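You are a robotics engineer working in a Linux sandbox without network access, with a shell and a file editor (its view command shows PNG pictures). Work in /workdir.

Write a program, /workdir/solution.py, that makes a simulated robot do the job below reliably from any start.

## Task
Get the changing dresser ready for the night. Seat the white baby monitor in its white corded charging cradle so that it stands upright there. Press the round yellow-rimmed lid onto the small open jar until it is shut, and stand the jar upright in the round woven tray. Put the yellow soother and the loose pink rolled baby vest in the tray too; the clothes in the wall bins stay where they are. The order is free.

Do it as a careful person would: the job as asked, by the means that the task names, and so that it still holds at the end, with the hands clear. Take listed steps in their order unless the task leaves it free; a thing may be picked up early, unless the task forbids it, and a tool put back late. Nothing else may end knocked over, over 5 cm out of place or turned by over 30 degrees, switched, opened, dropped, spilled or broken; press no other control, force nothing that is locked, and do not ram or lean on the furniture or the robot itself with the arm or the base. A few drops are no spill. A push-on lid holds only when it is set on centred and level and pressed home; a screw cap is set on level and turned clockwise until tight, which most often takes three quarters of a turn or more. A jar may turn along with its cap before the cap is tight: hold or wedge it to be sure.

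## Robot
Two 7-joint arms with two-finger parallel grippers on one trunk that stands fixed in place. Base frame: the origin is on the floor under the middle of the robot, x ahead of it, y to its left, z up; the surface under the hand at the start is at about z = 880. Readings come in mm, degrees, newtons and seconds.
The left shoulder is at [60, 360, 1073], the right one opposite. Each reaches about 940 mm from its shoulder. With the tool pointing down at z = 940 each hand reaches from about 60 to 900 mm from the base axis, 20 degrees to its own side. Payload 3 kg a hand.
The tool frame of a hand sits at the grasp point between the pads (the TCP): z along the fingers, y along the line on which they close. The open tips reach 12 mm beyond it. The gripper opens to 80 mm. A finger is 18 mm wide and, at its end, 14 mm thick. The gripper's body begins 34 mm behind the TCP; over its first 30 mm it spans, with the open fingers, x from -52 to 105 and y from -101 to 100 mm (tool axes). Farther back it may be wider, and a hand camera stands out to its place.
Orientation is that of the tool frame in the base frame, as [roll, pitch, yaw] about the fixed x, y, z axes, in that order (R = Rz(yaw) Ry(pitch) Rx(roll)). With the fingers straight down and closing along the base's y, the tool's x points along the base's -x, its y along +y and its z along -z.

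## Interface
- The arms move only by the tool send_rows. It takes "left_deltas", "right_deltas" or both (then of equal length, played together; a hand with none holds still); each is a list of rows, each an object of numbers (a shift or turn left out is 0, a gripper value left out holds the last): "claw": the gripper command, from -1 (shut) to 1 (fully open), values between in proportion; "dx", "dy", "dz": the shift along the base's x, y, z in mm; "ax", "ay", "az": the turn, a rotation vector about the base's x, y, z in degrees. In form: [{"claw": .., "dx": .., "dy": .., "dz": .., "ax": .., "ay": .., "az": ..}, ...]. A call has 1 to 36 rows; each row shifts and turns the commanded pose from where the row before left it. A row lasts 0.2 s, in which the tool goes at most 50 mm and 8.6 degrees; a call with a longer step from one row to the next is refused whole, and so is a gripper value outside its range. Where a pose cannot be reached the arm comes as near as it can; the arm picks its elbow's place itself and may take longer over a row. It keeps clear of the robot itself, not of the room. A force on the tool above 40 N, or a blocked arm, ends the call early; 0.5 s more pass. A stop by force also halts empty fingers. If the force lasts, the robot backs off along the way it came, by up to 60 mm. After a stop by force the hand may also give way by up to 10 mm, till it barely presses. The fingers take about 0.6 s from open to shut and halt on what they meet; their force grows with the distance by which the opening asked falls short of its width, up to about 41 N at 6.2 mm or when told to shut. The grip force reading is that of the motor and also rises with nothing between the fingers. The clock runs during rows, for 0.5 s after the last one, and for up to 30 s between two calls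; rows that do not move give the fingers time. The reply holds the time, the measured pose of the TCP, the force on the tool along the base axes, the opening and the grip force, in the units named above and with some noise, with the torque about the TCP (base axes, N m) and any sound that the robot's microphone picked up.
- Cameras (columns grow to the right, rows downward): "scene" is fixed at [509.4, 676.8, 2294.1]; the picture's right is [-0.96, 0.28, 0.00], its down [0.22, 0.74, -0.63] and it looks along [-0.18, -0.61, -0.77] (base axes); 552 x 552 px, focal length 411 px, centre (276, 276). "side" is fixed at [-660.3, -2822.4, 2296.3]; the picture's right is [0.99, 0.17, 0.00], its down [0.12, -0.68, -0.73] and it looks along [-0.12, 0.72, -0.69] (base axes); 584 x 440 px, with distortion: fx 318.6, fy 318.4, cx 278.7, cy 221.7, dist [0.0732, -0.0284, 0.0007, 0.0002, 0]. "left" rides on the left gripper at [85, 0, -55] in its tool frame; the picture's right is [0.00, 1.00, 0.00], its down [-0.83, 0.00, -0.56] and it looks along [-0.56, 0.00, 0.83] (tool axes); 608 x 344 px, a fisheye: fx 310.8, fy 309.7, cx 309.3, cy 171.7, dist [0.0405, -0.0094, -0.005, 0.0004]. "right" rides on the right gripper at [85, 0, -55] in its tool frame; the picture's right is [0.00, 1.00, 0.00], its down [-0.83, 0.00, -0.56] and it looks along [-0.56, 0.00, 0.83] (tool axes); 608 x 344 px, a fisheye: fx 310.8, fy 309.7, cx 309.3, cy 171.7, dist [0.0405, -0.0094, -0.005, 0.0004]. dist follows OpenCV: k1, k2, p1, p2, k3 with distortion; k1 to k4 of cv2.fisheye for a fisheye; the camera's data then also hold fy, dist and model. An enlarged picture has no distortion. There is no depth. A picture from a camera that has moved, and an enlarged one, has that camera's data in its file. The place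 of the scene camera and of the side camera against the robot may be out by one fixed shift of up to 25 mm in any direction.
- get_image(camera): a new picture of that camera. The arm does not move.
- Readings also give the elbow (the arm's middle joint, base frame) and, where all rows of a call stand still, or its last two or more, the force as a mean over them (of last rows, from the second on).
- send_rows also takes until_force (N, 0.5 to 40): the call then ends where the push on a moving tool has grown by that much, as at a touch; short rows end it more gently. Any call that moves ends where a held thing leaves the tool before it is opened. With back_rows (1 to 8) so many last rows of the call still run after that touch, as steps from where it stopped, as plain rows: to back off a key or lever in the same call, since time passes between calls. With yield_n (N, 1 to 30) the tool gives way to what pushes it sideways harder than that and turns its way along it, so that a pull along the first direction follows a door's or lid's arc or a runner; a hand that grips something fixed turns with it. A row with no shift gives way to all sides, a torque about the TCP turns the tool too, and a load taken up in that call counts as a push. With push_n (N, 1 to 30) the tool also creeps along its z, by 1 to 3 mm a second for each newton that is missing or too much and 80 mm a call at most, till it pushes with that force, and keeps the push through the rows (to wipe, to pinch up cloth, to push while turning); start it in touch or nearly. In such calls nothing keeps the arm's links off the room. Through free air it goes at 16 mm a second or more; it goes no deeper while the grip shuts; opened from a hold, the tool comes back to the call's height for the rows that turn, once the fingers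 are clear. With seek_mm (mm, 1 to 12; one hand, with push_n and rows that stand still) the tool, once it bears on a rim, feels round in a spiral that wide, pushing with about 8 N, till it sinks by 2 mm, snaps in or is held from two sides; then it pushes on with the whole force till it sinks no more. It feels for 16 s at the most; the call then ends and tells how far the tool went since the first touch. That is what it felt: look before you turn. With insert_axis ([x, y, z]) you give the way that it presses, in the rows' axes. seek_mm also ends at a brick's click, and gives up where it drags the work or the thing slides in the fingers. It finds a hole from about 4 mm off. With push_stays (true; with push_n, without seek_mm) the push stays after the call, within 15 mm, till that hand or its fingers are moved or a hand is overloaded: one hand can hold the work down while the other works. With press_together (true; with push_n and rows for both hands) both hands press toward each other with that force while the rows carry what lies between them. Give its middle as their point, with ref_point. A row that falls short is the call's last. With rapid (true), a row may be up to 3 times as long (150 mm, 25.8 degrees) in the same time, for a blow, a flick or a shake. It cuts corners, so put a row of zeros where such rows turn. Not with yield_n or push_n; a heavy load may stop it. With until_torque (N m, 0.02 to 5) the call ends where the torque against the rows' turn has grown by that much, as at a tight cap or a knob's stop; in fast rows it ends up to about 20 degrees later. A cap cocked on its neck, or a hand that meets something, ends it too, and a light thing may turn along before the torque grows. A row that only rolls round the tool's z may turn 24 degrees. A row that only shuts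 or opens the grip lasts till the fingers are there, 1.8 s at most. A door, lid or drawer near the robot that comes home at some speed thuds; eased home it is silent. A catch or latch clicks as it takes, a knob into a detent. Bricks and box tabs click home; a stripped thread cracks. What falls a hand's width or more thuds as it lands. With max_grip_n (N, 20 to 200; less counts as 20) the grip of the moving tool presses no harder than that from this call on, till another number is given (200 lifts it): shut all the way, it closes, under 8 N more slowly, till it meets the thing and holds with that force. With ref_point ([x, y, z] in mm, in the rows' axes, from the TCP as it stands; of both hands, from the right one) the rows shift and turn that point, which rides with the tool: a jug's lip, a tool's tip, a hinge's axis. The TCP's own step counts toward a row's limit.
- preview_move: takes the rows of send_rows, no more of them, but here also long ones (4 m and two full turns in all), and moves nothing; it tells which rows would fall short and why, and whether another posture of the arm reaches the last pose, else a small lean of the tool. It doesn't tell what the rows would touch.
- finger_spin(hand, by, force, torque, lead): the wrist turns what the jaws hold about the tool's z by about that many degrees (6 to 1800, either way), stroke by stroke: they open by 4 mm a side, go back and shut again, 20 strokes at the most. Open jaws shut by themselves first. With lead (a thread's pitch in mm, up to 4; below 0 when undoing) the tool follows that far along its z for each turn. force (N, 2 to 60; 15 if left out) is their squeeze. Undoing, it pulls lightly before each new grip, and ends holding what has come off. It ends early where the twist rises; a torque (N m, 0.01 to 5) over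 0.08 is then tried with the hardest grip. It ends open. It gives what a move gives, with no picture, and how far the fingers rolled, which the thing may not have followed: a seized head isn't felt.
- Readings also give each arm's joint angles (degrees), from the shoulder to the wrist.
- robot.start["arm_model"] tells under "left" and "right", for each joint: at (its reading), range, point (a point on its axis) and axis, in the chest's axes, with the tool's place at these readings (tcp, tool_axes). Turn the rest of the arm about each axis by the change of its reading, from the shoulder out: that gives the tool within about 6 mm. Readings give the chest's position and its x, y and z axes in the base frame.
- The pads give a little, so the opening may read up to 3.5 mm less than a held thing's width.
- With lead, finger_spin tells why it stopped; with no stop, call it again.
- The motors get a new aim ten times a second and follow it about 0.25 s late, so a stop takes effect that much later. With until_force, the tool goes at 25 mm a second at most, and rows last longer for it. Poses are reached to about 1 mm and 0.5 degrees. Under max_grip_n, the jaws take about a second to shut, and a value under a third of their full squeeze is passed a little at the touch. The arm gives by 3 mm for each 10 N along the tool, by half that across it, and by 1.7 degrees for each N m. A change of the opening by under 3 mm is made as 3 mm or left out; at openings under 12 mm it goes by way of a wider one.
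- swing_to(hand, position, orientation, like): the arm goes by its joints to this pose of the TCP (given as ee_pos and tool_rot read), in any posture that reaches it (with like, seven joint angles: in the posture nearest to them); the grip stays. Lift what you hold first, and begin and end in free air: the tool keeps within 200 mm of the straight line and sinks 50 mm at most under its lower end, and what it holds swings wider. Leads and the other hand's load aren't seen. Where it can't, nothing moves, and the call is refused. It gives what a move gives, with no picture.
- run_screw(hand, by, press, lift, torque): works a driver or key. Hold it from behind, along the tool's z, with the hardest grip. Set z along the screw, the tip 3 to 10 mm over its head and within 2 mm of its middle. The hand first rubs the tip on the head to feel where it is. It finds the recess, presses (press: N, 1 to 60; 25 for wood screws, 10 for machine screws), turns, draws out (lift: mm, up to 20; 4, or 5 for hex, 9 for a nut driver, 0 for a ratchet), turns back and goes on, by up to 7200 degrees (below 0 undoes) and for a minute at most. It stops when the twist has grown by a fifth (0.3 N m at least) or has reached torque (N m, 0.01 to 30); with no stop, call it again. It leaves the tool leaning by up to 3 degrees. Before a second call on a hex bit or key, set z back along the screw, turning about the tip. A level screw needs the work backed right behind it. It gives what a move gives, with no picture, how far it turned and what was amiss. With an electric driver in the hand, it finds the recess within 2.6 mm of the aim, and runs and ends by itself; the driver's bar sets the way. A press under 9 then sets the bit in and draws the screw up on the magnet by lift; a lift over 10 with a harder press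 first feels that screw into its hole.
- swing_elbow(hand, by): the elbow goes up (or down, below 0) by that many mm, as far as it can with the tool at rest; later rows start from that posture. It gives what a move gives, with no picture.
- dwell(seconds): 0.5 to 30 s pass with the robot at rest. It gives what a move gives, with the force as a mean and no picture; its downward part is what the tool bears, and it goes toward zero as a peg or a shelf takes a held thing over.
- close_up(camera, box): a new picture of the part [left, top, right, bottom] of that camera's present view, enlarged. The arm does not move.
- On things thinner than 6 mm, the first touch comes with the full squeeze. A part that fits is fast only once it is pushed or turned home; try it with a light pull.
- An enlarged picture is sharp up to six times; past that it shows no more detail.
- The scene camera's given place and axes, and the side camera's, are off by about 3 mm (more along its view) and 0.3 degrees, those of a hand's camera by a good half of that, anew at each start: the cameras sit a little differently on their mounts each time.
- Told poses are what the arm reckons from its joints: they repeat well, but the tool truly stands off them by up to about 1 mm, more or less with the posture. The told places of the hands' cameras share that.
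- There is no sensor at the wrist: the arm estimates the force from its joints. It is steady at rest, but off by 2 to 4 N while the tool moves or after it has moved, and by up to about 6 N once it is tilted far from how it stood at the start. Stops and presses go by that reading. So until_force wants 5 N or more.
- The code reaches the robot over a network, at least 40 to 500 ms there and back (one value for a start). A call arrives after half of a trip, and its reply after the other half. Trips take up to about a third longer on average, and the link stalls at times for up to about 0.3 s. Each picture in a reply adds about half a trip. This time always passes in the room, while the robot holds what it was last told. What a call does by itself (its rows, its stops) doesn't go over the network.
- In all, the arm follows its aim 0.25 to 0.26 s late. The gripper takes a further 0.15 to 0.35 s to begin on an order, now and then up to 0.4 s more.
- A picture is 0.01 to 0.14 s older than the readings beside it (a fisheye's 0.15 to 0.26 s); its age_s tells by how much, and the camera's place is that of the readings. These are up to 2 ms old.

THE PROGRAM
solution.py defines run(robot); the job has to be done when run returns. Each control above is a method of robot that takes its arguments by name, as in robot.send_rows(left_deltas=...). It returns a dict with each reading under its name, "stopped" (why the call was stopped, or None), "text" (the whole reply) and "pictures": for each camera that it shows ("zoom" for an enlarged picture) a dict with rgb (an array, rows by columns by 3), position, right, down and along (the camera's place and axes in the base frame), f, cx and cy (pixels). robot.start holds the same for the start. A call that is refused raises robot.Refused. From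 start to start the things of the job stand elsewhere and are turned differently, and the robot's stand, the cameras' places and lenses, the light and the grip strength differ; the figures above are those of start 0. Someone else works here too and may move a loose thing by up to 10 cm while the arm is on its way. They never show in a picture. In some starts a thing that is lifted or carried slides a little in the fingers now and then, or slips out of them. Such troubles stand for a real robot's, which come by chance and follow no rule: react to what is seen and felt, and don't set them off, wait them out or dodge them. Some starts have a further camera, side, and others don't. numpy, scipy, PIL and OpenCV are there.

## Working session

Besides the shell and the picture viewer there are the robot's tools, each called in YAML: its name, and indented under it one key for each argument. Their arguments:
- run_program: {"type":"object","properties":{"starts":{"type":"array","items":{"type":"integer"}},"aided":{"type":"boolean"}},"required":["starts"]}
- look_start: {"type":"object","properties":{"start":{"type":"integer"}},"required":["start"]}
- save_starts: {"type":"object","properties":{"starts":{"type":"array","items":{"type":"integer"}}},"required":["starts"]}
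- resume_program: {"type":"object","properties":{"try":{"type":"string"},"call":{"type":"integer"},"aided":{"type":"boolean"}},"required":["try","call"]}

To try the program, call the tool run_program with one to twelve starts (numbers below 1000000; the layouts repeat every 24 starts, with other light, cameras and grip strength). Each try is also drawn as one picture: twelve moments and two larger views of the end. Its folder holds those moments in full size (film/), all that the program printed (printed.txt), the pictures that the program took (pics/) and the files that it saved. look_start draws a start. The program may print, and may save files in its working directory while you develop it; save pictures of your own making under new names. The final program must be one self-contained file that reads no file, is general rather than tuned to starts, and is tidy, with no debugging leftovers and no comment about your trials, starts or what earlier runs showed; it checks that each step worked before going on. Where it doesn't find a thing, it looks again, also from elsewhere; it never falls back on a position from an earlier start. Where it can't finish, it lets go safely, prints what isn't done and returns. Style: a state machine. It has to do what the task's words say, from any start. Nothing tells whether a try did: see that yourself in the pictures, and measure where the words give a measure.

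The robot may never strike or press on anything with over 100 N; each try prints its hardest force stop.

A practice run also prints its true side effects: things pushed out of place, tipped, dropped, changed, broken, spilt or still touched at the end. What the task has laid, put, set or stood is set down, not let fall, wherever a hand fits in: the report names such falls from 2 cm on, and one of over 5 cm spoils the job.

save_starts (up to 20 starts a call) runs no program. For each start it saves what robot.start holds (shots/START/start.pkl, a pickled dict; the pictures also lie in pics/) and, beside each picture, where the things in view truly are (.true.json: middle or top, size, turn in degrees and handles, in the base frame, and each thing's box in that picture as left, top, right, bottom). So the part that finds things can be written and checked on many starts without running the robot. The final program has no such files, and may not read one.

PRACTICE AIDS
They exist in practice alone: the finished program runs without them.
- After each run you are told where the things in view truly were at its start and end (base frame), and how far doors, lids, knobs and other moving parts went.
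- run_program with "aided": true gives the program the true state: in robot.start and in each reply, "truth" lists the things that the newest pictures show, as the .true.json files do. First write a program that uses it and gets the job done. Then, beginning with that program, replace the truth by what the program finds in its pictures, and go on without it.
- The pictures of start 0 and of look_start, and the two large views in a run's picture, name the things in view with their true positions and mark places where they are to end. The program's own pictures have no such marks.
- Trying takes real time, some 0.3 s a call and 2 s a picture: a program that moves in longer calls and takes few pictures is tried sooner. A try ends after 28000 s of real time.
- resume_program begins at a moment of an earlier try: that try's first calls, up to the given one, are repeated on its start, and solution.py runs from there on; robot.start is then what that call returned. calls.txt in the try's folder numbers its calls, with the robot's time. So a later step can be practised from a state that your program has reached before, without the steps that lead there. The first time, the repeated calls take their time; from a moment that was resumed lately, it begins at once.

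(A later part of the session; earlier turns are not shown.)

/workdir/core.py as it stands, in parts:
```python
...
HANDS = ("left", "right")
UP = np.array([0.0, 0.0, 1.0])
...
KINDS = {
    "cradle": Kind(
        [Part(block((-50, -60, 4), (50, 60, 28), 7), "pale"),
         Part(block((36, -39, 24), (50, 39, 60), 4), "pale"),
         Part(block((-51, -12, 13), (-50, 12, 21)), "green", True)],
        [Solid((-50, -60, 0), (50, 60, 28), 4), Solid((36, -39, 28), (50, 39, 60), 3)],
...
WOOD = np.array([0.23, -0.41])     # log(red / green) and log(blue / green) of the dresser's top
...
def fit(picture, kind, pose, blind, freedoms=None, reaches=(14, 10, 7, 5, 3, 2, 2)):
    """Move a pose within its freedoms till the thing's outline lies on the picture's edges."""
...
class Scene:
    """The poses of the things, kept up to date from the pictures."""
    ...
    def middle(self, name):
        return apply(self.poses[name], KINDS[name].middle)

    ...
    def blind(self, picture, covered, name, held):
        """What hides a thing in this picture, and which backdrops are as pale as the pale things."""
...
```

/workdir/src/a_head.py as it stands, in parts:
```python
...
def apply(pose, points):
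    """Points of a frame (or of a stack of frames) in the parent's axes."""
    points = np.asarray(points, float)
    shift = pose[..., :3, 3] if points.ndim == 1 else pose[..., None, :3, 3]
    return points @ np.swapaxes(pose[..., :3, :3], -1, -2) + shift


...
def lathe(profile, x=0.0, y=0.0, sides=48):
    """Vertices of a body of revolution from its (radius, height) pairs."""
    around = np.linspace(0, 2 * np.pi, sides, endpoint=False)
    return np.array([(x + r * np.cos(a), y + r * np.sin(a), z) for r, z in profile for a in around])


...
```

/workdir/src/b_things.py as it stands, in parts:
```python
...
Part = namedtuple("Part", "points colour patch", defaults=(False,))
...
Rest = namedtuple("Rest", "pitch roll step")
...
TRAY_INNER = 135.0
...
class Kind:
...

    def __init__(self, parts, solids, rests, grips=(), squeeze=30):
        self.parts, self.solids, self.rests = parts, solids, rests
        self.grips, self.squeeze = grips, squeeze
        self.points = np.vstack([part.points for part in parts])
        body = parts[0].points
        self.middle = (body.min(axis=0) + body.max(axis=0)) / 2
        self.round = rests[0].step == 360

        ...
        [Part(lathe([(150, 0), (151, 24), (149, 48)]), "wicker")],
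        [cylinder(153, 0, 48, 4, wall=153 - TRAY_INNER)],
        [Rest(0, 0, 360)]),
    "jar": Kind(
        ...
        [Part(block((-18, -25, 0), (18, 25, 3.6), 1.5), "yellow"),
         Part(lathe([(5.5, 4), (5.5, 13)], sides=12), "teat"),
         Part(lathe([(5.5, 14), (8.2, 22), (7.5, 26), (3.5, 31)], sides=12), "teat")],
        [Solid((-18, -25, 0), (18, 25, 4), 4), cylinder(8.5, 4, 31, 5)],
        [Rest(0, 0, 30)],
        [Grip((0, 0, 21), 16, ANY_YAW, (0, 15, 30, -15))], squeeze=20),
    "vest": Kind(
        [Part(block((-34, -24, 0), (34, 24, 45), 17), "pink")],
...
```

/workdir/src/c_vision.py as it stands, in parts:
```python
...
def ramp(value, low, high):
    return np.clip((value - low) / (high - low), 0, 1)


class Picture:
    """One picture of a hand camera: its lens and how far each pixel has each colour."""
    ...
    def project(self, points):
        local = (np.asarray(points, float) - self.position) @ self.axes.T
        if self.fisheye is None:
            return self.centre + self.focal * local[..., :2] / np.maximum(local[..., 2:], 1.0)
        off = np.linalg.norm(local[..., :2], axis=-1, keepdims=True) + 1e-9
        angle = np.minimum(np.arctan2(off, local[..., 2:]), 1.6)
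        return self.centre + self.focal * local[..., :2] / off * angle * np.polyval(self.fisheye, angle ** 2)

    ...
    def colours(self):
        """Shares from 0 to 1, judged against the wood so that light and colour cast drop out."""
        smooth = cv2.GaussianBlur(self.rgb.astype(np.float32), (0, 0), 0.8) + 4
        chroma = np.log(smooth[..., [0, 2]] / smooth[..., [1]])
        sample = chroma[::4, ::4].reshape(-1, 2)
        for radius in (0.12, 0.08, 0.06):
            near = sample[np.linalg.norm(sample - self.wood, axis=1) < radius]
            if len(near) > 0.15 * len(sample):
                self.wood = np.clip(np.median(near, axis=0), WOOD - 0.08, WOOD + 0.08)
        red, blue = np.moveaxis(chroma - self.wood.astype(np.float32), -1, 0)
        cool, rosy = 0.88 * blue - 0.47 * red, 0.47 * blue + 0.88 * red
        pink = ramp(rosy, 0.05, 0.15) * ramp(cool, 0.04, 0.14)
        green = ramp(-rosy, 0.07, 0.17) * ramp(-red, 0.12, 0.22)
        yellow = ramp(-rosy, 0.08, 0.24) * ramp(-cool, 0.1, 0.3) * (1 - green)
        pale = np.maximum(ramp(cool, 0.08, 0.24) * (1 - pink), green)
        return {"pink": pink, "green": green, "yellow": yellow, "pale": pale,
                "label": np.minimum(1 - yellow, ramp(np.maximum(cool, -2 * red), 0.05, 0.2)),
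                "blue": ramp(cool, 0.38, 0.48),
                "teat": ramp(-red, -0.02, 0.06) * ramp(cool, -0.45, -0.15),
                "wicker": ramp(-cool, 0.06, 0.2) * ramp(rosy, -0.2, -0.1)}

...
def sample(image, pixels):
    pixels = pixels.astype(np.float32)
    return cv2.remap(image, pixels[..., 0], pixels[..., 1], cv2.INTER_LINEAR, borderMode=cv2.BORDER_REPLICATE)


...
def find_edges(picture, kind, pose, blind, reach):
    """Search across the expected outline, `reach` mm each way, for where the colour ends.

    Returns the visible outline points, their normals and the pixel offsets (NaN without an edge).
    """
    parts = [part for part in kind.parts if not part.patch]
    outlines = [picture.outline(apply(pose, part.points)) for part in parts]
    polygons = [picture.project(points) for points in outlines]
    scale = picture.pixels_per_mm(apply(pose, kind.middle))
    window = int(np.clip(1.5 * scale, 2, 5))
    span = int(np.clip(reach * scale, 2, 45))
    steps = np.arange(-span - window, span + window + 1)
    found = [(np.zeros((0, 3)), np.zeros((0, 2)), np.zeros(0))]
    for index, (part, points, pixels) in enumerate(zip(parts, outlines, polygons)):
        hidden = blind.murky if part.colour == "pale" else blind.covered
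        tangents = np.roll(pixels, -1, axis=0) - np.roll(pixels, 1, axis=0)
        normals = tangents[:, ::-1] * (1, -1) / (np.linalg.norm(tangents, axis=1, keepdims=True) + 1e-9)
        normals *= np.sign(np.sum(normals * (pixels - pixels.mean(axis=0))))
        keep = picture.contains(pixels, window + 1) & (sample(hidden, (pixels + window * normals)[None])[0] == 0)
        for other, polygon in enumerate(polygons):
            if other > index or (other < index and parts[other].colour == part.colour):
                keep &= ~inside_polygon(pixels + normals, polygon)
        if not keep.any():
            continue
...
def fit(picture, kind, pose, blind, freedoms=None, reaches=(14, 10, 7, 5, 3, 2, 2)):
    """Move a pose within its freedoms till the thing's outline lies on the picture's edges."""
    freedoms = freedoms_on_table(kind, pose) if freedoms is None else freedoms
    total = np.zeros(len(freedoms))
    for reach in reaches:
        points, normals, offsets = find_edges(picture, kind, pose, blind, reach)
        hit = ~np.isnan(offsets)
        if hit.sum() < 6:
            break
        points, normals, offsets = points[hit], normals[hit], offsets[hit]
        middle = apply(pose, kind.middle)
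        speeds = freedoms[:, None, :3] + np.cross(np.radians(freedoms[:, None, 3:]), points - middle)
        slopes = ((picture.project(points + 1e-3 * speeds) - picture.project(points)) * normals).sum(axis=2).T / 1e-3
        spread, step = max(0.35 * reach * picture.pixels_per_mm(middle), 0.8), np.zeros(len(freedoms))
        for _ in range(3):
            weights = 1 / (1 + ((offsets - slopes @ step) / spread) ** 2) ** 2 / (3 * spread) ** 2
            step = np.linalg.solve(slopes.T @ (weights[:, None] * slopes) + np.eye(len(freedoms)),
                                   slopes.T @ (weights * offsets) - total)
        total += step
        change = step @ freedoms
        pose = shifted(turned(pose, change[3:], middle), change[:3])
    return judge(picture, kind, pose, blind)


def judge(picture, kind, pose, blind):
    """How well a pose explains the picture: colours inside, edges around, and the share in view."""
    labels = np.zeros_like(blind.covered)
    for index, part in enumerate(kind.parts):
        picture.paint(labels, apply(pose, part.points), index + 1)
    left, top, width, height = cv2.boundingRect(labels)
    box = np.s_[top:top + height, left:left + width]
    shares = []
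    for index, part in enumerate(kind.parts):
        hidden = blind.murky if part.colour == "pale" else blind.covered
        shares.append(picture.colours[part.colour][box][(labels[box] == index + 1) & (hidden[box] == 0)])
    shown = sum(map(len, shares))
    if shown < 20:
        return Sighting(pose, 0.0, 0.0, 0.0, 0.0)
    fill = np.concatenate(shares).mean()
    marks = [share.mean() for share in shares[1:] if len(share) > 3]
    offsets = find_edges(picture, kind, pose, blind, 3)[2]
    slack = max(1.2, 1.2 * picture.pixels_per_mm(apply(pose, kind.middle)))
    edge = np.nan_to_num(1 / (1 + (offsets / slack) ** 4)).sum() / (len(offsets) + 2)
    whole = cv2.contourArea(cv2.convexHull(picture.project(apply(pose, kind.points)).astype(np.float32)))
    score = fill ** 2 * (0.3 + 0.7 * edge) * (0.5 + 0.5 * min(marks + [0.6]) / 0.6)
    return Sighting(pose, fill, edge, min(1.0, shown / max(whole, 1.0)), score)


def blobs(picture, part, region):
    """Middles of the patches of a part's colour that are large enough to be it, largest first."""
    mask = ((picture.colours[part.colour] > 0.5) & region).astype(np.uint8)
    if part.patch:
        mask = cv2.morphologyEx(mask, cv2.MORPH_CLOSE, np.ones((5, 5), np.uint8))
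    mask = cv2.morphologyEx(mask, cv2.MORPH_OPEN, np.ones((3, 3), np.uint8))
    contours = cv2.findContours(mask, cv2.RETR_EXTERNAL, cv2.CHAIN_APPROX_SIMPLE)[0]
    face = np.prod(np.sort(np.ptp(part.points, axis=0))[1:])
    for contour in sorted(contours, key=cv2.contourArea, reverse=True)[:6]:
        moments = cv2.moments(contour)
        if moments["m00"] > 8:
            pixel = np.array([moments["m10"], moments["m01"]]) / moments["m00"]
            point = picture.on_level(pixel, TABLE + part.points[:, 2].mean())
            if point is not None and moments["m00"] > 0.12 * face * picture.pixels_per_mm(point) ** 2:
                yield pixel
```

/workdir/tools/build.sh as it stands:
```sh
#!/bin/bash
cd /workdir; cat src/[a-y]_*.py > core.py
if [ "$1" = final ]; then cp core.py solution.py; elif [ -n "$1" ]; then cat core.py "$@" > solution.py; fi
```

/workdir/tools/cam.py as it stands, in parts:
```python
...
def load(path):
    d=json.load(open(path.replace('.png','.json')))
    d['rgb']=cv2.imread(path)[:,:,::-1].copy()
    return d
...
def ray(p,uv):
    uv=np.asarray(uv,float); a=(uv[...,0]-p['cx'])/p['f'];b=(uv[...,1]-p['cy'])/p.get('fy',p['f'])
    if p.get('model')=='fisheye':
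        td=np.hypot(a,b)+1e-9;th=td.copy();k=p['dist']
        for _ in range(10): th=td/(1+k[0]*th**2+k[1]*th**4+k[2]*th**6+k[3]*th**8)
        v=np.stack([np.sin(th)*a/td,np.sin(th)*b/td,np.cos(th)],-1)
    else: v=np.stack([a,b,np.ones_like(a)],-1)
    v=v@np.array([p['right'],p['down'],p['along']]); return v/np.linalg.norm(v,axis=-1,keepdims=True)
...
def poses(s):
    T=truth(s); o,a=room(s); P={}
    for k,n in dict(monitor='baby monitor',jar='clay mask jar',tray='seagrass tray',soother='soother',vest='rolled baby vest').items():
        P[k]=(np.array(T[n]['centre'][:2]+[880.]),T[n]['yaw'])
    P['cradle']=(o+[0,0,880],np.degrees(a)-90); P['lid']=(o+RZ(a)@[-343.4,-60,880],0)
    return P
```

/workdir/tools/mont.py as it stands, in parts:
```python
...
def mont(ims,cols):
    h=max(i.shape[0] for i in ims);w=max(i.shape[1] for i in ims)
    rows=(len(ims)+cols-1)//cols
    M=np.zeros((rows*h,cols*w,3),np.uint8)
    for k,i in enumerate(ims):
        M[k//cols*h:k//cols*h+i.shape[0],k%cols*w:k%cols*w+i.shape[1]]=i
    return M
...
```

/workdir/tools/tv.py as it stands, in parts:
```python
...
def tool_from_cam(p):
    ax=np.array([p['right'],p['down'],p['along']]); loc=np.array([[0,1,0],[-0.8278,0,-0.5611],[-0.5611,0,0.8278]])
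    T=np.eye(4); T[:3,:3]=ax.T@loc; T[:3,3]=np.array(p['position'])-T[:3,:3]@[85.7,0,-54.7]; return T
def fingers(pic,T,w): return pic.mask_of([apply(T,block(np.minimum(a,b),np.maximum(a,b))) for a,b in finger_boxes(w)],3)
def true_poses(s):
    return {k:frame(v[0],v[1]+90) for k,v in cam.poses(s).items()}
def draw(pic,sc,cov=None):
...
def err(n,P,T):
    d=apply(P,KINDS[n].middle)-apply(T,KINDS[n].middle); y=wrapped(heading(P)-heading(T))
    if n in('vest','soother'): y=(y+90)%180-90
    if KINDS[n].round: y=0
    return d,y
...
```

```bash
cd /workdir; python3 tools/tv.py 2 6 7 8 11 20 >/dev/null; cat > tools/tv2.py <<'E'
from tv import *
# score at true pose for every thing in view
import collections
R=collections.defaultdict(list)
for s in range(24):
    d=pickle.load(open(f'/workdir/shots/{s}/start.pkl','rb')); sc=Scene(); TP=true_poses(s); sc.poses=dict(TP); sc.lost=set()
    for h in HANDS:
        pic=Picture(d['pictures'][h],WOOD); cov=fingers(pic,tool_from_cam(d['pictures'][h]),80)
        for n in sc.names:
            b=sc.blind(pic,cov,n,None); e=judge(pic,KINDS[n],TP[n],b)
            if e.seen>0.3:
                g=fit(pic,KINDS[n],TP[n],b); dd,y=err(n,g.pose,TP[n]); ray=sc.middle(n)-pic.position; ray[2]=0; ray/=np.linalg.norm(ray)
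                R[n].append((g.score,g.fill,g.edge,g.seen,dd@ray,dd@np.cross(UP,ray),y))
                if g.score<0.6: print(s,h,n,np.round(R[n][-1],2))
for n,r in R.items(): print(n,len(r),'mean',np.round(np.mean(r,0),2),'sd',np.round(np.std(r,0),2))
E
cd tools; python3 tv2.py
```

```text
0 left soother [ 0.07  0.42  0.39  1.    1.17 -1.29  1.04]
1 left tray [0.59 0.93 0.55 0.99 1.77 1.99 0.  ]
1 left soother [ 0.56  0.83  0.76  1.    2.   -0.67 -0.46]
1 right soother [ 0.59  0.84  0.85  1.   -1.19 -2.66 -0.53]
2 left tray [ 0.56  0.94  0.49  0.78  3.7  -2.56  0.  ]
2 right tray [ 0.58  0.94  0.51  0.99 -1.72  1.35  0.  ]
4 left tray [ 0.5   0.84  0.59  0.57 -0.94  0.83  0.  ]
4 left monitor [ 0.56  0.83  0.75  0.79 -1.74 -1.95  0.09]
4 right soother [0.58 0.84 0.77 0.77 1.01 1.11 0.47]
5 left soother [ 0.46  0.81  0.75  1.   -2.54  3.8   0.83]
6 left soother [ 0.38  0.84  0.8   0.99  0.08 -2.64 -1.  ]
7 left tray [ 0.51  0.9   0.46  0.85 -0.18 -3.56  0.  ]
8 left tray [0.58 0.9  0.59 0.88 7.34 1.04 0.  ]
8 left soother [ 0.07  0.39  0.27  0.7   2.45 -5.45  1.44]
8 right tray [0.59 0.94 0.53 0.97 0.14 2.74 0.  ]
9 left tray [ 0.55  0.91  0.52  0.86 -2.46  1.15  0.  ]
9 left soother [ 0.25  0.79  0.63  1.   -0.76 -1.54 -1.46]
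10 left soother [ 0.49  0.83  0.75  1.   -1.37 -2.02 -0.94]
10 right soother [0.54 0.82 0.82 1.   1.33 0.68 0.85]
11 left tray [ 0.6   0.92  0.58  1.    3.24 -4.15  0.  ]
12 left tray [ 0.59  0.91  0.59  1.   -1.1  -0.82  0.  ]
12 left soother [ 0.38  0.78  0.72  0.7  -0.07 -4.53 -0.14]
14 left soother [ 0.37  0.81  0.69  1.    0.52 -5.93  0.33]
14 right soother [ 0.59  0.84  0.79  1.   -2.5   1.13  0.69]
15 left tray [ 0.55  0.87  0.62  0.71  0.82 -1.38  0.  ]
15 left soother [ 0.43  0.84  0.77  0.66 -1.12 -2.75 -0.67]
16 left tray [ 0.59  0.94  0.52  0.98 -1.45  1.29  0.  ]
16 left soother [ 0.38  0.86  0.75  1.    0.66 -2.14 -0.49]
18 left soother [ 0.29  0.81  0.75  0.49 -0.75 -0.67 -0.92]
18 right tray [ 0.57  0.93  0.51  1.   -3.88 -1.71  0.  ]
19 left tray [ 0.55  0.91  0.51  0.92  1.35 -2.45  0.  ]
19 right tray [ 0.47  0.92  0.38  1.    4.15 -0.69  0.  ]
20 left tray [ 0.51  0.92  0.43  1.   -2.74  0.63  0.  ]
20 left soother [ 0.51  0.82  0.81  1.   -2.43 -1.12 -0.39]
21 left tray [ 0.58  0.93  0.55  0.94  1.02 -0.28  0.  ]
23 left monitor [ 0.56  0.81  0.78  0.64  0.83 -0.74 -2.29]
23 left soother [ 0.49  0.83  0.81  1.   -0.57  0.55 -0.52]
23 right soother [ 0.56  0.81  0.84  1.    1.32 -3.84 -0.13]
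cradle 46 mean [ 0.8   0.97  0.78  0.91 -0.95 -0.02  0.02] sd [0.05 0.01 0.07 0.15 3.25 1.81 0.68]
tray 46 mean [ 0.63  0.93  0.6   0.94 -0.1  -0.19  0.  ] sd [0.08 0.03 0.09 0.11 3.03 1.74 0.  ]
monitor 34 mean [ 0.78  0.94  0.85  0.84  0.58 -0.61 -0.07] sd [0.08 0.04 0.06 0.2  1.39 2.37 1.38]
jar 28 mean [ 0.8   0.94  0.87  0.87 -1.07 -0.54  0.  ] sd [0.06 0.02 0.06 0.22 2.72 2.41 0.  ]
lid 12 mean [ 0.8   0.91  0.94  0.8   0.18 -0.33  0.  ] sd [0.03 0.02 0.02 0.23 2.31 1.14 0.  ]
soother 27 mean [ 0.5   0.81  0.77  0.91 -0.25 -0.69 -0.05] sd [0.18 0.12 0.14 0.17 1.82 2.69 0.68]
vest 15 mean [ 0.79  0.96  0.81  0.71 -1.06 -0.65  0.78] sd [0.07 0.03 0.08 0.22 1.79 2.49 2.28]
```

View /workdir/view/a.jpg

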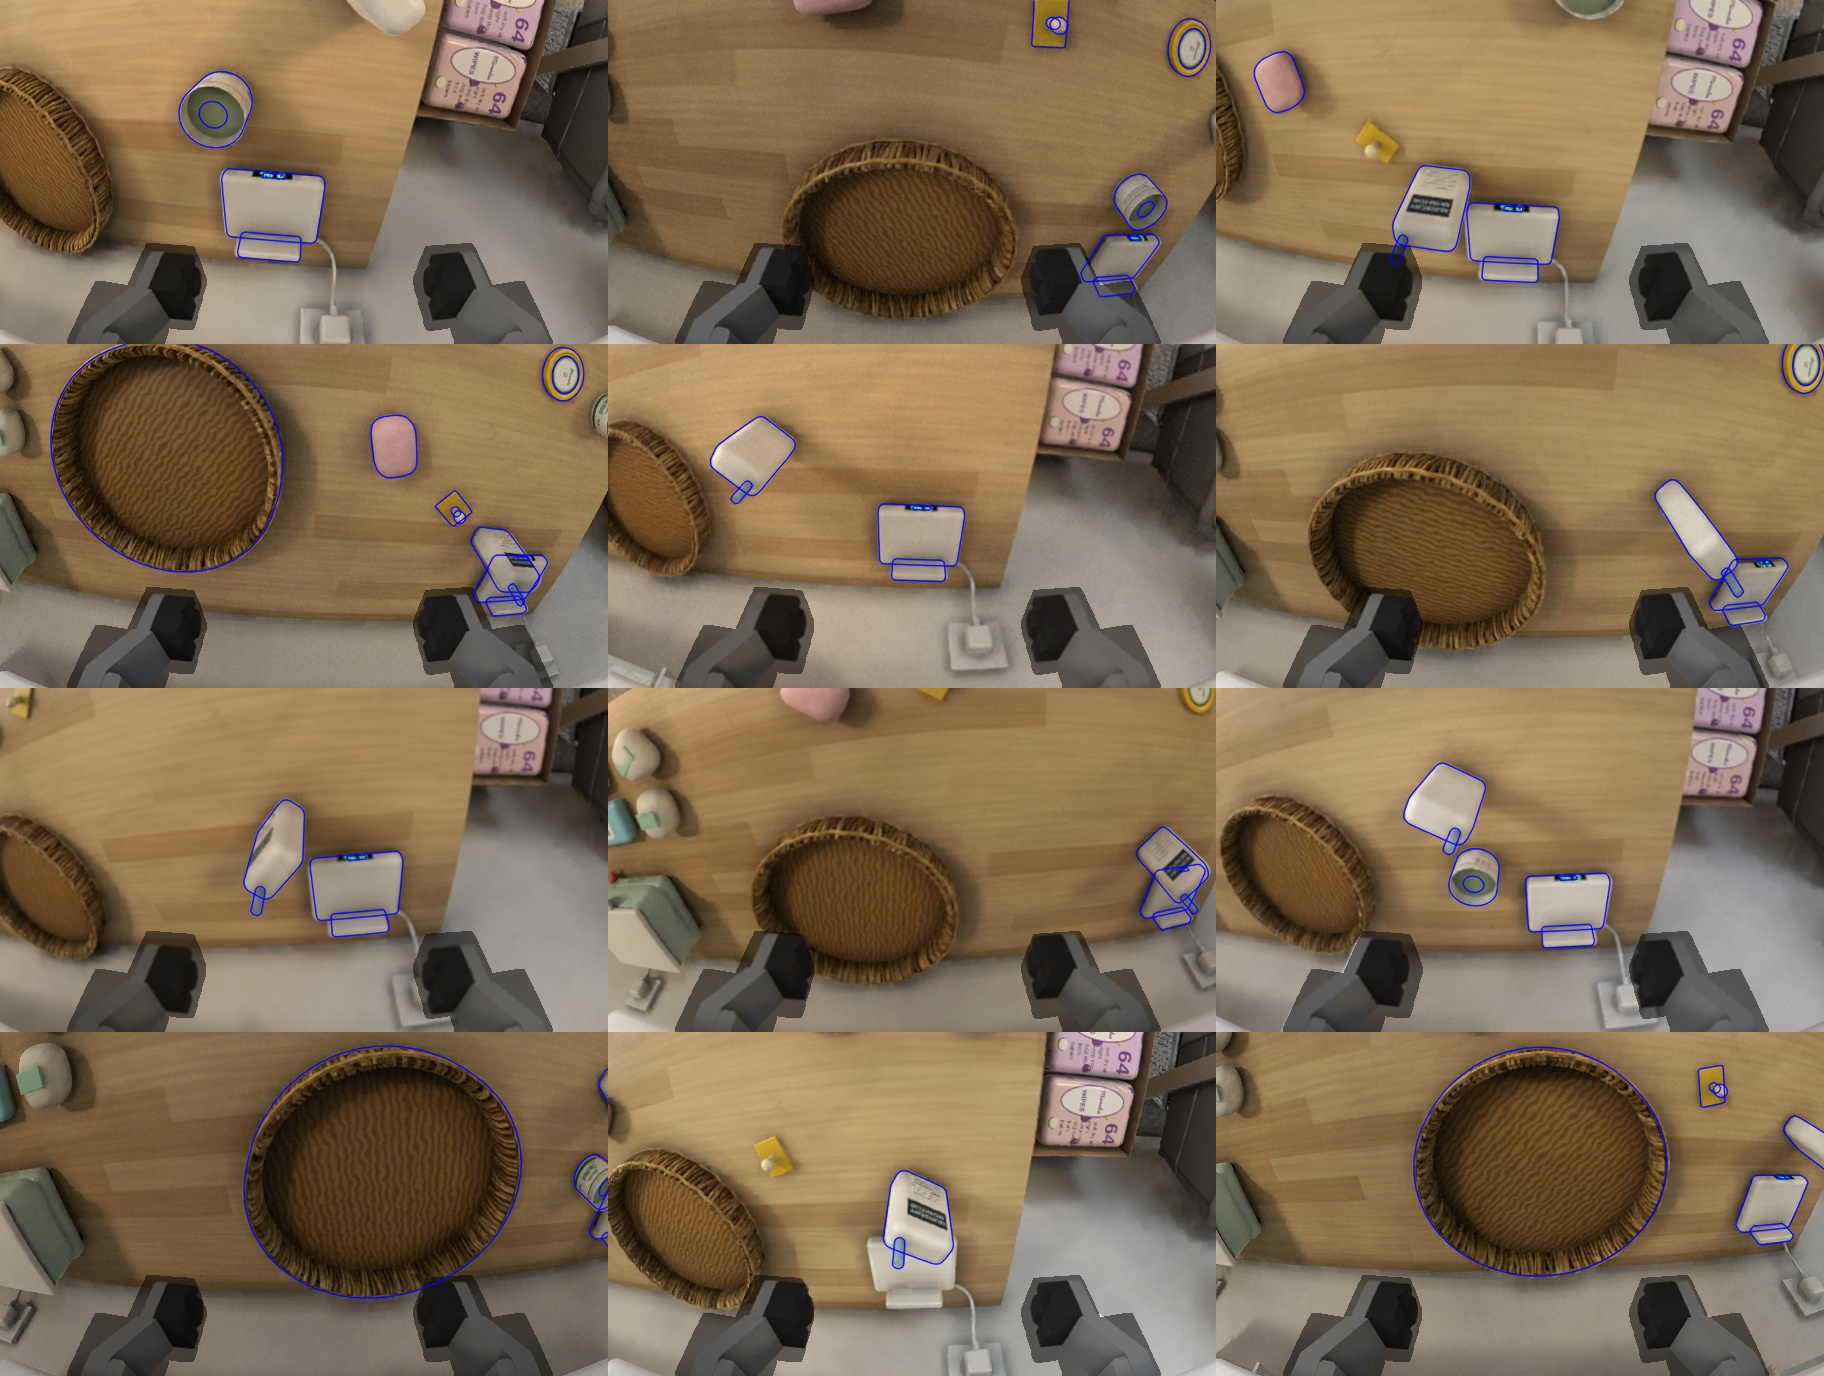

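```bash
cd /workdir/tools; cat > tv3.py <<'E'
from tv import *
ims=[]
for s in range(24):
    d=pickle.load(open(f'/workdir/shots/{s}/start.pkl','rb')); sc=Scene(); TP=true_poses(s); sc.poses=dict(TP); sc.lost=set()
    for h in HANDS:
        pic=Picture(d['pictures'][h],WOOD); cov=fingers(pic,tool_from_cam(d['pictures'][h]),80)
        n='soother'; b=sc.blind(pic,cov,n,None); e=judge(pic,KINDS[n],TP[n],b)
        if e.seen>0.6:
            g=fit(pic,KINDS[n],TP[n],b)
            sm=cv2.GaussianBlur(pic.rgb.astype(np.float32),(0,0),0.8)+4; ch=np.log(sm[...,[0,2]]/sm[...,[1]])-pic.wood; red,blue=ch[...,0],ch[...,1]
            cool,rosy=0.88*blue-0.47*red,0.47*blue+0.88*red; lum=np.log(sm[...,1])
            def at(P):
                uv=pic.project(P)[None].astype(np.float32); return [float(np.median(sample(m.astype(np.float32),uv))) for m in (cool,rosy,lum)]
            a=at(apply(g.pose,[(0,0,24),(2,0,24),(0,2,24)])); p=at(apply(g.pose,[(x,y,3) for x in(-12,12) for y in(-18,18)])); w=at(apply(g.pose,[(x,y,0) for x in(-35,35) for y in(-40,40)]))
            tr=at(apply(TP['tray'],[(x,y,6) for x in(-35,0,35) for y in(-40,0,40)]))
            print(s,h[0],'wood',np.round(pic.wood,2),'teat',np.round(a[:2],2),round(a[2]-w[2],2),'plate',np.round(p[:2],2),round(p[2]-w[2],2),'near',np.round(w[:2],2),'tray',np.round(tr[:2],2),round(g.score,2))
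            uv=tuple(map(float,pic.project(sc.middle(n))))
            row=[cv2.getRectSubPix(x,(60,60),uv) for x in (pic.rgb[:,:,::-1].copy(),cv2.cvtColor((pic.colours['yellow']*255).astype(np.uint8),8),cv2.cvtColor((pic.colours['teat']*255).astype(np.uint8),8))]
            ims.append(cv2.resize(np.hstack(row),None,fx=2,fy=2))
cv2.imwrite('/workdir/view/a.jpg',mont(ims,4))
E
python3 tv3.py
```

```text
0 l wood [ 0.21 -0.37] teat [ 0.15 -0.03] 0.16 plate [-0.24 -0.13] 0.04 near [0.06 0.02] tray [-0.27  0.03] 0.07
1 l wood [ 0.22 -0.4 ] teat [ 0.11 -0.02] 0.15 plate [-0.73 -0.35] -0.0 near [ 0. -0.] tray [-0.3   0.02] 0.56
1 r wood [ 0.23 -0.41] teat [ 0.15 -0.03] 0.34 plate [-0.69 -0.34] 0.03 near [-0.   -0.01] tray [-0.31  0.  ] 0.59
2 r wood [ 0.22 -0.38] teat [ 0.19 -0.03] 0.46 plate [-0.68 -0.35] 0.08 near [0.01 0.  ] tray [-0.36 -0.01] 0.8
4 r wood [ 0.21 -0.39] teat [ 0.18 -0.03] 0.45 plate [-0.58 -0.29] 0.04 near [-0.01  0.01] tray [-0.29  0.01] 0.58
5 l wood [ 0.22 -0.39] teat [ 0.13 -0.02] 0.3 plate [-0.67 -0.32] -0.01 near [0.   0.01] tray [-0.32  0.01] 0.46
6 l wood [ 0.2  -0.39] teat [ 0.11 -0.03] 0.25 plate [-0.75 -0.36] 0.04 near [-0.02 -0.  ] tray [-0.27  0.  ] 0.38
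6 r wood [ 0.2  -0.38] teat [ 0.15 -0.02] 0.35 plate [-0.73 -0.35] -0.02 near [-0.   -0.01] tray [-0.27  0.02] 0.66
8 l wood [ 0.22 -0.39] teat [ 0.18 -0.02] 0.11 plate [-0.1  -0.09] 0.1 near [0.09 0.02] tray [-0.3   0.02] 0.07
9 l wood [ 0.26 -0.42] teat [ 0.1  -0.03] 0.05 plate [-0.55 -0.28] 0.04 near [ 0.02 -0.02] tray [-0.28  0.  ] 0.25
9 r wood [ 0.23 -0.41] teat [ 0.18 -0.03] 0.37 plate [-0.7  -0.35] 0.03 near [ 0.01 -0.01] tray [-0.34 -0.01] 0.63
10 l wood [ 0.18 -0.37] teat [ 0.13 -0.02] 0.21 plate [-0.7  -0.34] 0.03 near [-0.   -0.01] tray [-0.24  0.04] 0.49
10 r wood [ 0.25 -0.4 ] teat [ 0.17 -0.03] 0.38 plate [-0.7  -0.35] 0.05 near [ 0. -0.] tray [-0.3   0.01] 0.54
12 l wood [ 0.22 -0.38] teat [ 0.17 -0.03] 0.29 plate [-0.52 -0.27] 0.02 near [0.01 0.01] tray [-0.31  0.02] 0.38
12 r wood [ 0.2  -0.38] teat [ 0.18 -0.03] 0.45 plate [-0.67 -0.35] 0.1 near [-0.01  0.  ] tray [-0.33  0.  ] 0.67
14 l wood [ 0.21 -0.37] teat [ 0.11 -0.03] 0.15 plate [-0.64 -0.31] 0.06 near [ 0.01 -0.  ] tray [-0.26 -0.03] 0.37
14 r wood [ 0.21 -0.39] teat [ 0.14 -0.03] 0.34 plate [-0.71 -0.35] 0.1 near [ 0. -0.] tray [-0.28  0.02] 0.59
15 l wood [ 0.21 -0.38] teat [ 0.16 -0.02] 0.19 plate [-0.58 -0.29] 0.01 near [ 0.02 -0.  ] tray [-0.26  0.03] 0.43
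16 l wood [ 0.21 -0.38] teat [ 0.13 -0.03] 0.26 plate [-0.76 -0.37] 0.08 near [ 0.   -0.01] tray [-0.29  0.01] 0.38
16 r wood [ 0.26 -0.41] teat [ 0.17 -0.04] 0.41 plate [-0.66 -0.34] 0.05 near [ 0.01 -0.01] tray [-0.28 -0.  ] 0.64
19 r wood [ 0.2  -0.39] teat [ 0.19 -0.04] 0.48 plate [-0.58 -0.32] 0.12 near [ 0.01 -0.01] tray [-0.34 -0.01] 0.7
20 l wood [ 0.18 -0.36] teat [ 0.11 -0.02] 0.2 plate [-0.75 -0.36] 0.03 near [-0. -0.] tray [-0.31  0.03] 0.51
20 r wood [ 0.21 -0.39] teat [ 0.15 -0.03] 0.31 plate [-0.7  -0.35] 0.04 near [ 0.   -0.01] tray [-0.28  0.01] 0.66
23 l wood [ 0.22 -0.38] teat [ 0.12 -0.03] 0.23 plate [-0.75 -0.35] -0.04 near [-0.01 -0.  ] tray [-0.29  0.02] 0.49
23 r wood [ 0.2  -0.36] teat [ 0.14 -0.03] 0.35 plate [-0.69 -0.33] 0.04 near [-0.   -0.01] tray [-0.32  0.01] 0.56
```

View /workdir/view/a.jpg

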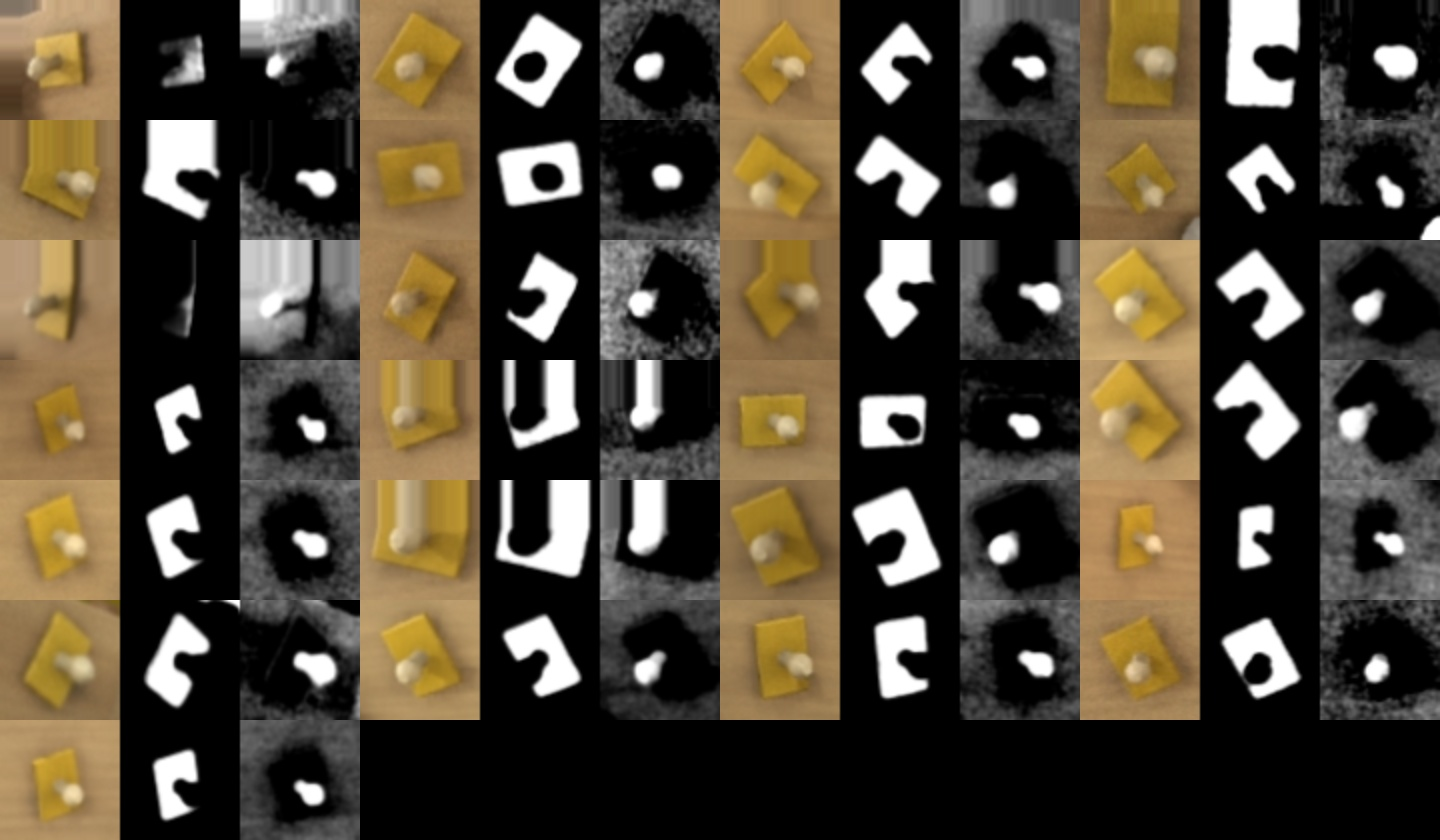

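```bash
cd /workdir; python3 - <<'E'
def sub(f,a,b):
    s=open(f).read(); assert a in s,(f,a); open(f,'w').write(s.replace(a,b))
sub('src/b_things.py','''         Part(lathe([(5.5, 4), (5.5, 13)], sides=12), "teat"),
         Part(lathe([(5.5, 14), (8.2, 22), (7.5, 26), (3.5, 31)], sides=12), "teat")],''','''         Part(lathe([(4.5, 4), (4.5, 16)], sides=12), "teat", True),
         Part(lathe([(4.5, 15), (7.5, 19), (8, 23), (7, 27), (3.5, 31)], sides=12), "teat", True)],''')
sub('src/b_things.py','grips=(), squeeze=30):','grips=(), squeeze=30, rough=1.2):')
sub('src/b_things.py','self.grips, self.squeeze = grips, squeeze','self.grips, self.squeeze, self.rough = grips, squeeze, rough')
sub('src/b_things.py','''wall=153 - TRAY_INNER)],
        [Rest(0, 0, 360)]),''','''wall=153 - TRAY_INNER)],
        [Rest(0, 0, 360)], rough=4),''')
sub('src/b_things.py','(0, 15, 30, -15))], squeeze=20),\n}','(0, 15, 30, -15))], squeeze=20, rough=2.5),\n}')
sub('src/c_vision.py','''"teat": ramp(-red, -0.02, 0.06) * ramp(cool, -0.45, -0.15),''','''"teat": ramp(rosy, -0.28, -0.16),''')
sub('src/c_vision.py','''    parts = [part for part in kind.parts if not part.patch]
    outlines''','''    parts = kind.parts
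    outlines''')
sub('src/c_vision.py','''        hidden = blind.murky if part.colour == "pale" else blind.covered
        tangents''','''        if part.patch:
            continue
        hidden = blind.murky if part.colour == "pale" else blind.covered
        tangents''')
sub('src/c_vision.py','''blind, 3)[2]
    slack = max(1.2, 1.2 * picture''','''blind, 2.5 * kind.rough)[2]
    slack = max(1.2, kind.rough * picture''')
sub('src/c_vision.py','''        points, normals, offsets = find_edges(picture, kind, pose, blind, reach)
''','''        reach = max(reach, 1.6 * kind.rough)
        points, normals, offsets = find_edges(picture, kind, pose, blind, reach)
''')
sub('src/c_vision.py','''int(np.clip(1.5 * scale, 2, 5))''','''int(np.clip(1.25 * kind.rough * scale, 2, 5 * kind.rough))''')
E
tools/build.sh; cd tools; python3 tv2.py; cat > tv4.py <<'E'
from tv import *
import glob
TP=true_poses(0); ims=[]
for f in sorted(glob.glob('/workdir/runs/003_start0/pics/0*.png'))[4:]+[f'/workdir/runs/004_start0/pics/{k}.png' for k in('016_left','021_left','028_left','079_left','082_left','110_right')]:
    p=cam.load(f); pic=Picture(p,WOOD); sc=Scene(); sc.poses=dict(TP); sc.lost=set()
    cov=fingers(pic,tool_from_cam(p),80) if 'zoom' not in f else np.zeros(pic.rgb.shape[:2],np.uint8)
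    out=f[-12:]
    for n in sc.names:
        b=sc.blind(pic,cov,n,None); e=judge(pic,KINDS[n],TP[n],b)
        if e.seen>0.2:
            g=fit(pic,KINDS[n],TP[n],b); dd,y=err(n,g.pose,TP[n]); sc.poses[n]=g.pose
            out+=f' | {n[:4]} {dd[0]:.1f},{dd[1]:.1f},{y:.0f} s{g.score:.2f} f{g.fill:.2f} e{g.edge:.2f} v{g.seen:.1f}'
    print(out); ims.append(draw(pic,sc)[:344])
cv2.imwrite('/workdir/view/a.jpg',mont([ims[i] for i in (1,3,5,7,9,11,13,15,17,21,22,23)],3))
E
python3 tv4.py
```

```text
0 left soother [ 0.16  0.51  0.45  1.    1.05 -1.14  1.16]
1 left soother [0.54 0.84 0.66 1.   2.14 0.91 0.15]
4 left monitor [ 0.56  0.83  0.75  0.79 -1.74 -1.95  0.09]
5 left soother [ 0.51  0.83  0.62  1.   -0.71  3.61 -0.66]
7 left tray [ 0.6   0.91  0.61  0.85 -0.04 -3.54  0.  ]
8 left soother [ 0.08  0.38  0.35  0.76  3.13 -3.02  0.65]
9 left soother [ 0.53  0.84  0.64  1.   -0.08 -0.63 -0.47]
10 left soother [ 0.55  0.86  0.65  1.   -0.95 -0.28 -0.39]
10 right soother [0.58 0.85 0.71 1.   1.07 0.58 1.05]
12 left soother [ 0.55  0.83  0.72  0.69 -1.72 -4.65 -0.27]
14 left soother [ 0.51  0.83  0.62  0.99  0.08 -3.62 -0.06]
14 right soother [ 0.58  0.85  0.72  1.   -2.06  0.67  0.85]
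18 left soother [ 0.57  0.86  0.69  0.49 -0.91 -0.78 -1.31]
23 left monitor [ 0.56  0.81  0.78  0.64  0.83 -0.74 -2.29]
cradle 46 mean [ 0.8   0.97  0.78  0.91 -0.95 -0.02  0.02] sd [0.05 0.01 0.07 0.15 3.25 1.81 0.68]
tray 46 mean [ 0.75  0.93  0.79  0.94 -0.17 -0.1   0.  ] sd [0.08 0.03 0.09 0.11 3.02 1.74 0.  ]
monitor 34 mean [ 0.78  0.94  0.85  0.84  0.58 -0.61 -0.07] sd [0.08 0.04 0.06 0.2  1.39 2.37 1.38]
jar 28 mean [ 0.8   0.94  0.87  0.87 -1.07 -0.54  0.  ] sd [0.06 0.02 0.06 0.22 2.72 2.41 0.  ]
lid 12 mean [ 0.8   0.91  0.94  0.8   0.18 -0.33  0.  ] sd [0.03 0.02 0.02 0.23 2.31 1.14 0.  ]
soother 27 mean [ 0.6   0.84  0.74  0.91 -0.17 -0.39 -0.08] sd [0.16 0.12 0.13 0.17 1.78 2.4  0.62]
vest 15 mean [ 0.84  0.96  0.89  0.71 -0.99 -0.61  0.48] sd [0.07 0.03 0.04 0.22 1.75 2.55 2.33]
002_left.png | crad -0.9,-4.4,-0 s0.84 f0.98 e0.83 v0.9 | tray 3.3,-5.5,0 s0.68 f0.88 e0.83 v1.0 | moni 0.7,-3.9,1 s0.84 f0.96 e0.87 v0.9 | soot -1.8,-5.0,1 s0.24 f0.61 e0.48 v1.0 | vest -3.0,-3.8,-4 s0.65 f0.90 e0.73 v1.0
003_zoom.png | moni 0.8,-1.5,2 s0.89 f0.98 e0.90 v0.9
005_left.png | crad 5.4,-4.7,-0 s0.75 f0.99 e0.66 v0.9 | moni 4.0,-6.2,1 s0.81 f0.97 e0.80 v0.9
006_zoom.png | crad 2.4,-0.7,1 s0.75 f0.98 e0.68 v0.9
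009_left.png | crad -1.1,-1.7,0 s0.77 f0.98 e0.72 v0.9 | tray 1.9,1.9,0 s0.32 f0.70 e0.50 v0.6 | moni -1.9,-5.3,0 s0.69 f0.89 e0.83 v1.0 | vest 0.0,0.0,0 s0.04 f0.32 e0.11 v0.3
010_zoom.png | crad 0.9,-2.9,0 s0.70 f0.98 e0.61 v0.9
012_left.png | crad 1.8,-0.1,2 s0.86 f0.97 e0.89 v0.6 | tray -2.9,1.2,0 s0.61 f0.88 e0.70 v0.4 | moni 4.6,-4.2,1 s0.89 f0.96 e0.93 v0.5 | jar -0.8,-1.6,0 s0.91 f0.97 e0.94 v1.0 | lid 0.2,-0.0,0 s0.67 f0.89 e0.78 v1.0
013_zoom.png | jar 0.6,-1.4,0 s0.95 f0.99 e0.96 v1.0
015_left.png | crad -2.5,-4.9,-1 s0.86 f0.97 e0.88 v0.6 | tray -0.7,-3.1,0 s0.63 f0.87 e0.75 v0.7 | moni 4.5,-4.4,4 s0.90 f0.97 e0.94 v0.4 | jar -1.1,-5.1,0 s0.71 f0.93 e0.88 v0.8 | lid 0.1,-2.6,0 s0.71 f0.90 e0.82 v1.0
016_zoom.png | lid -0.5,-1.1,0 s0.80 f0.94 e0.86 v1.0
019_left.png | tray -4.1,2.4,0 s0.57 f0.82 e0.78 v0.4 | jar -1.5,-4.5,0 s0.89 f0.98 e0.90 v0.9 | lid -1.0,-2.4,0 s0.83 f0.93 e0.93 v1.0 | soot -3.1,0.2,2 s0.39 f0.68 e0.77 v0.2
020_zoom.png | lid 0.1,-1.4,0 s0.86 f0.95 e0.93 v1.0
23_right.png | tray 0.5,-0.8,0 s0.54 f0.80 e0.77 v0.8 | lid 1.2,3.8,0 s0.75 f0.89 e0.92 v0.6 | soot 1.6,-0.5,-0 s0.87 f0.96 e0.92 v0.9 | vest -1.4,-0.3,0 s0.92 f0.97 e0.97 v1.0
024_zoom.png | soot 1.6,-1.2,-0 s0.93 f0.98 e0.96 v0.9
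27_right.png | tray -0.1,-2.4,0 s0.49 f0.80 e0.67 v0.9 | moni 5.6,4.1,2 s0.76 f0.93 e0.84 v0.3 | soot 1.7,0.3,0 s0.86 f0.95 e0.92 v0.9 | vest -1.2,-0.0,-1 s0.94 f0.98 e0.98 v1.0
028_zoom.png | tray 3.2,13.6,0 s0.54 f0.77 e0.88 v0.3 | vest -1.5,1.6,-1 s0.89 f0.95 e0.98 v1.0
30_right.png | crad 0.6,-0.8,0 s0.78 f0.96 e0.78 v0.3 | tray 0.0,-0.2,0 s0.76 f0.92 e0.85 v1.0 | moni 0.6,0.3,0 s0.78 f0.96 e0.78 v0.6 | soot -0.5,-0.5,-0 s0.67 f0.86 e0.87 v0.2 | vest -1.9,0.0,0 s0.92 f0.98 e0.94 v0.5
031_zoom.png | tray -1.0,0.9,0 s0.70 f0.91 e0.77 v1.0 | vest -1.5,0.4,1 s0.94 f0.98 e0.96 v0.3
33_right.png | crad 0.6,0.5,1 s0.72 f0.96 e0.68 v0.3 | tray -6.0,-1.6,0 s0.72 f0.92 e0.78 v0.4 | moni -0.9,-0.8,2 s0.83 f0.96 e0.87 v0.6
016_left.png | crad -0.9,-1.4,0 s0.81 f0.93 e0.91 v0.2 | tray 9.8,-0.6,0 s0.55 f0.88 e0.59 v0.6 | moni -1.3,-1.8,0 s0.90 f0.98 e0.91 v0.4 | jar -1.0,-4.2,0 s0.88 f0.97 e0.90 v0.9 | lid -0.1,-1.7,0 s0.78 f0.93 e0.87 v1.0
021_left.png | tray 1.1,3.6,0 s0.49 f0.74 e0.83 v0.3 | jar -1.6,-5.2,0 s0.72 f0.94 e0.73 v0.7 | lid -0.8,-1.5,0 s0.72 f0.91 e0.80 v1.0
028_left.png | jar -2.2,-5.4,0 s0.42 f0.94 e0.93 v0.4 | lid -1.0,-1.7,0 s0.56 f0.87 e0.62 v1.0
079_left.png | crad 2.0,-2.0,-0 s0.86 f0.97 e0.86 v0.7 | tray -0.8,-0.3,0 s0.57 f0.83 e0.75 v0.8 | moni 1.7,-1.7,2 s0.86 f0.97 e0.87 v0.7
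082_left.png | crad 4.4,-2.4,0 s0.81 f0.97 e0.80 v0.5 | tray -2.8,-0.4,0 s0.58 f0.86 e0.70 v0.6 | moni 2.4,-3.3,-1 s0.40 f0.98 e0.77 v0.4
10_right.png | tray -0.8,2.9,0 s0.83 f0.95 e0.90 v0.4 | soot -0.4,1.6,-0 s0.87 f0.96 e0.93 v1.0 | vest -1.4,2.3,-0 s0.93 f0.98 e0.96 v0.4
```

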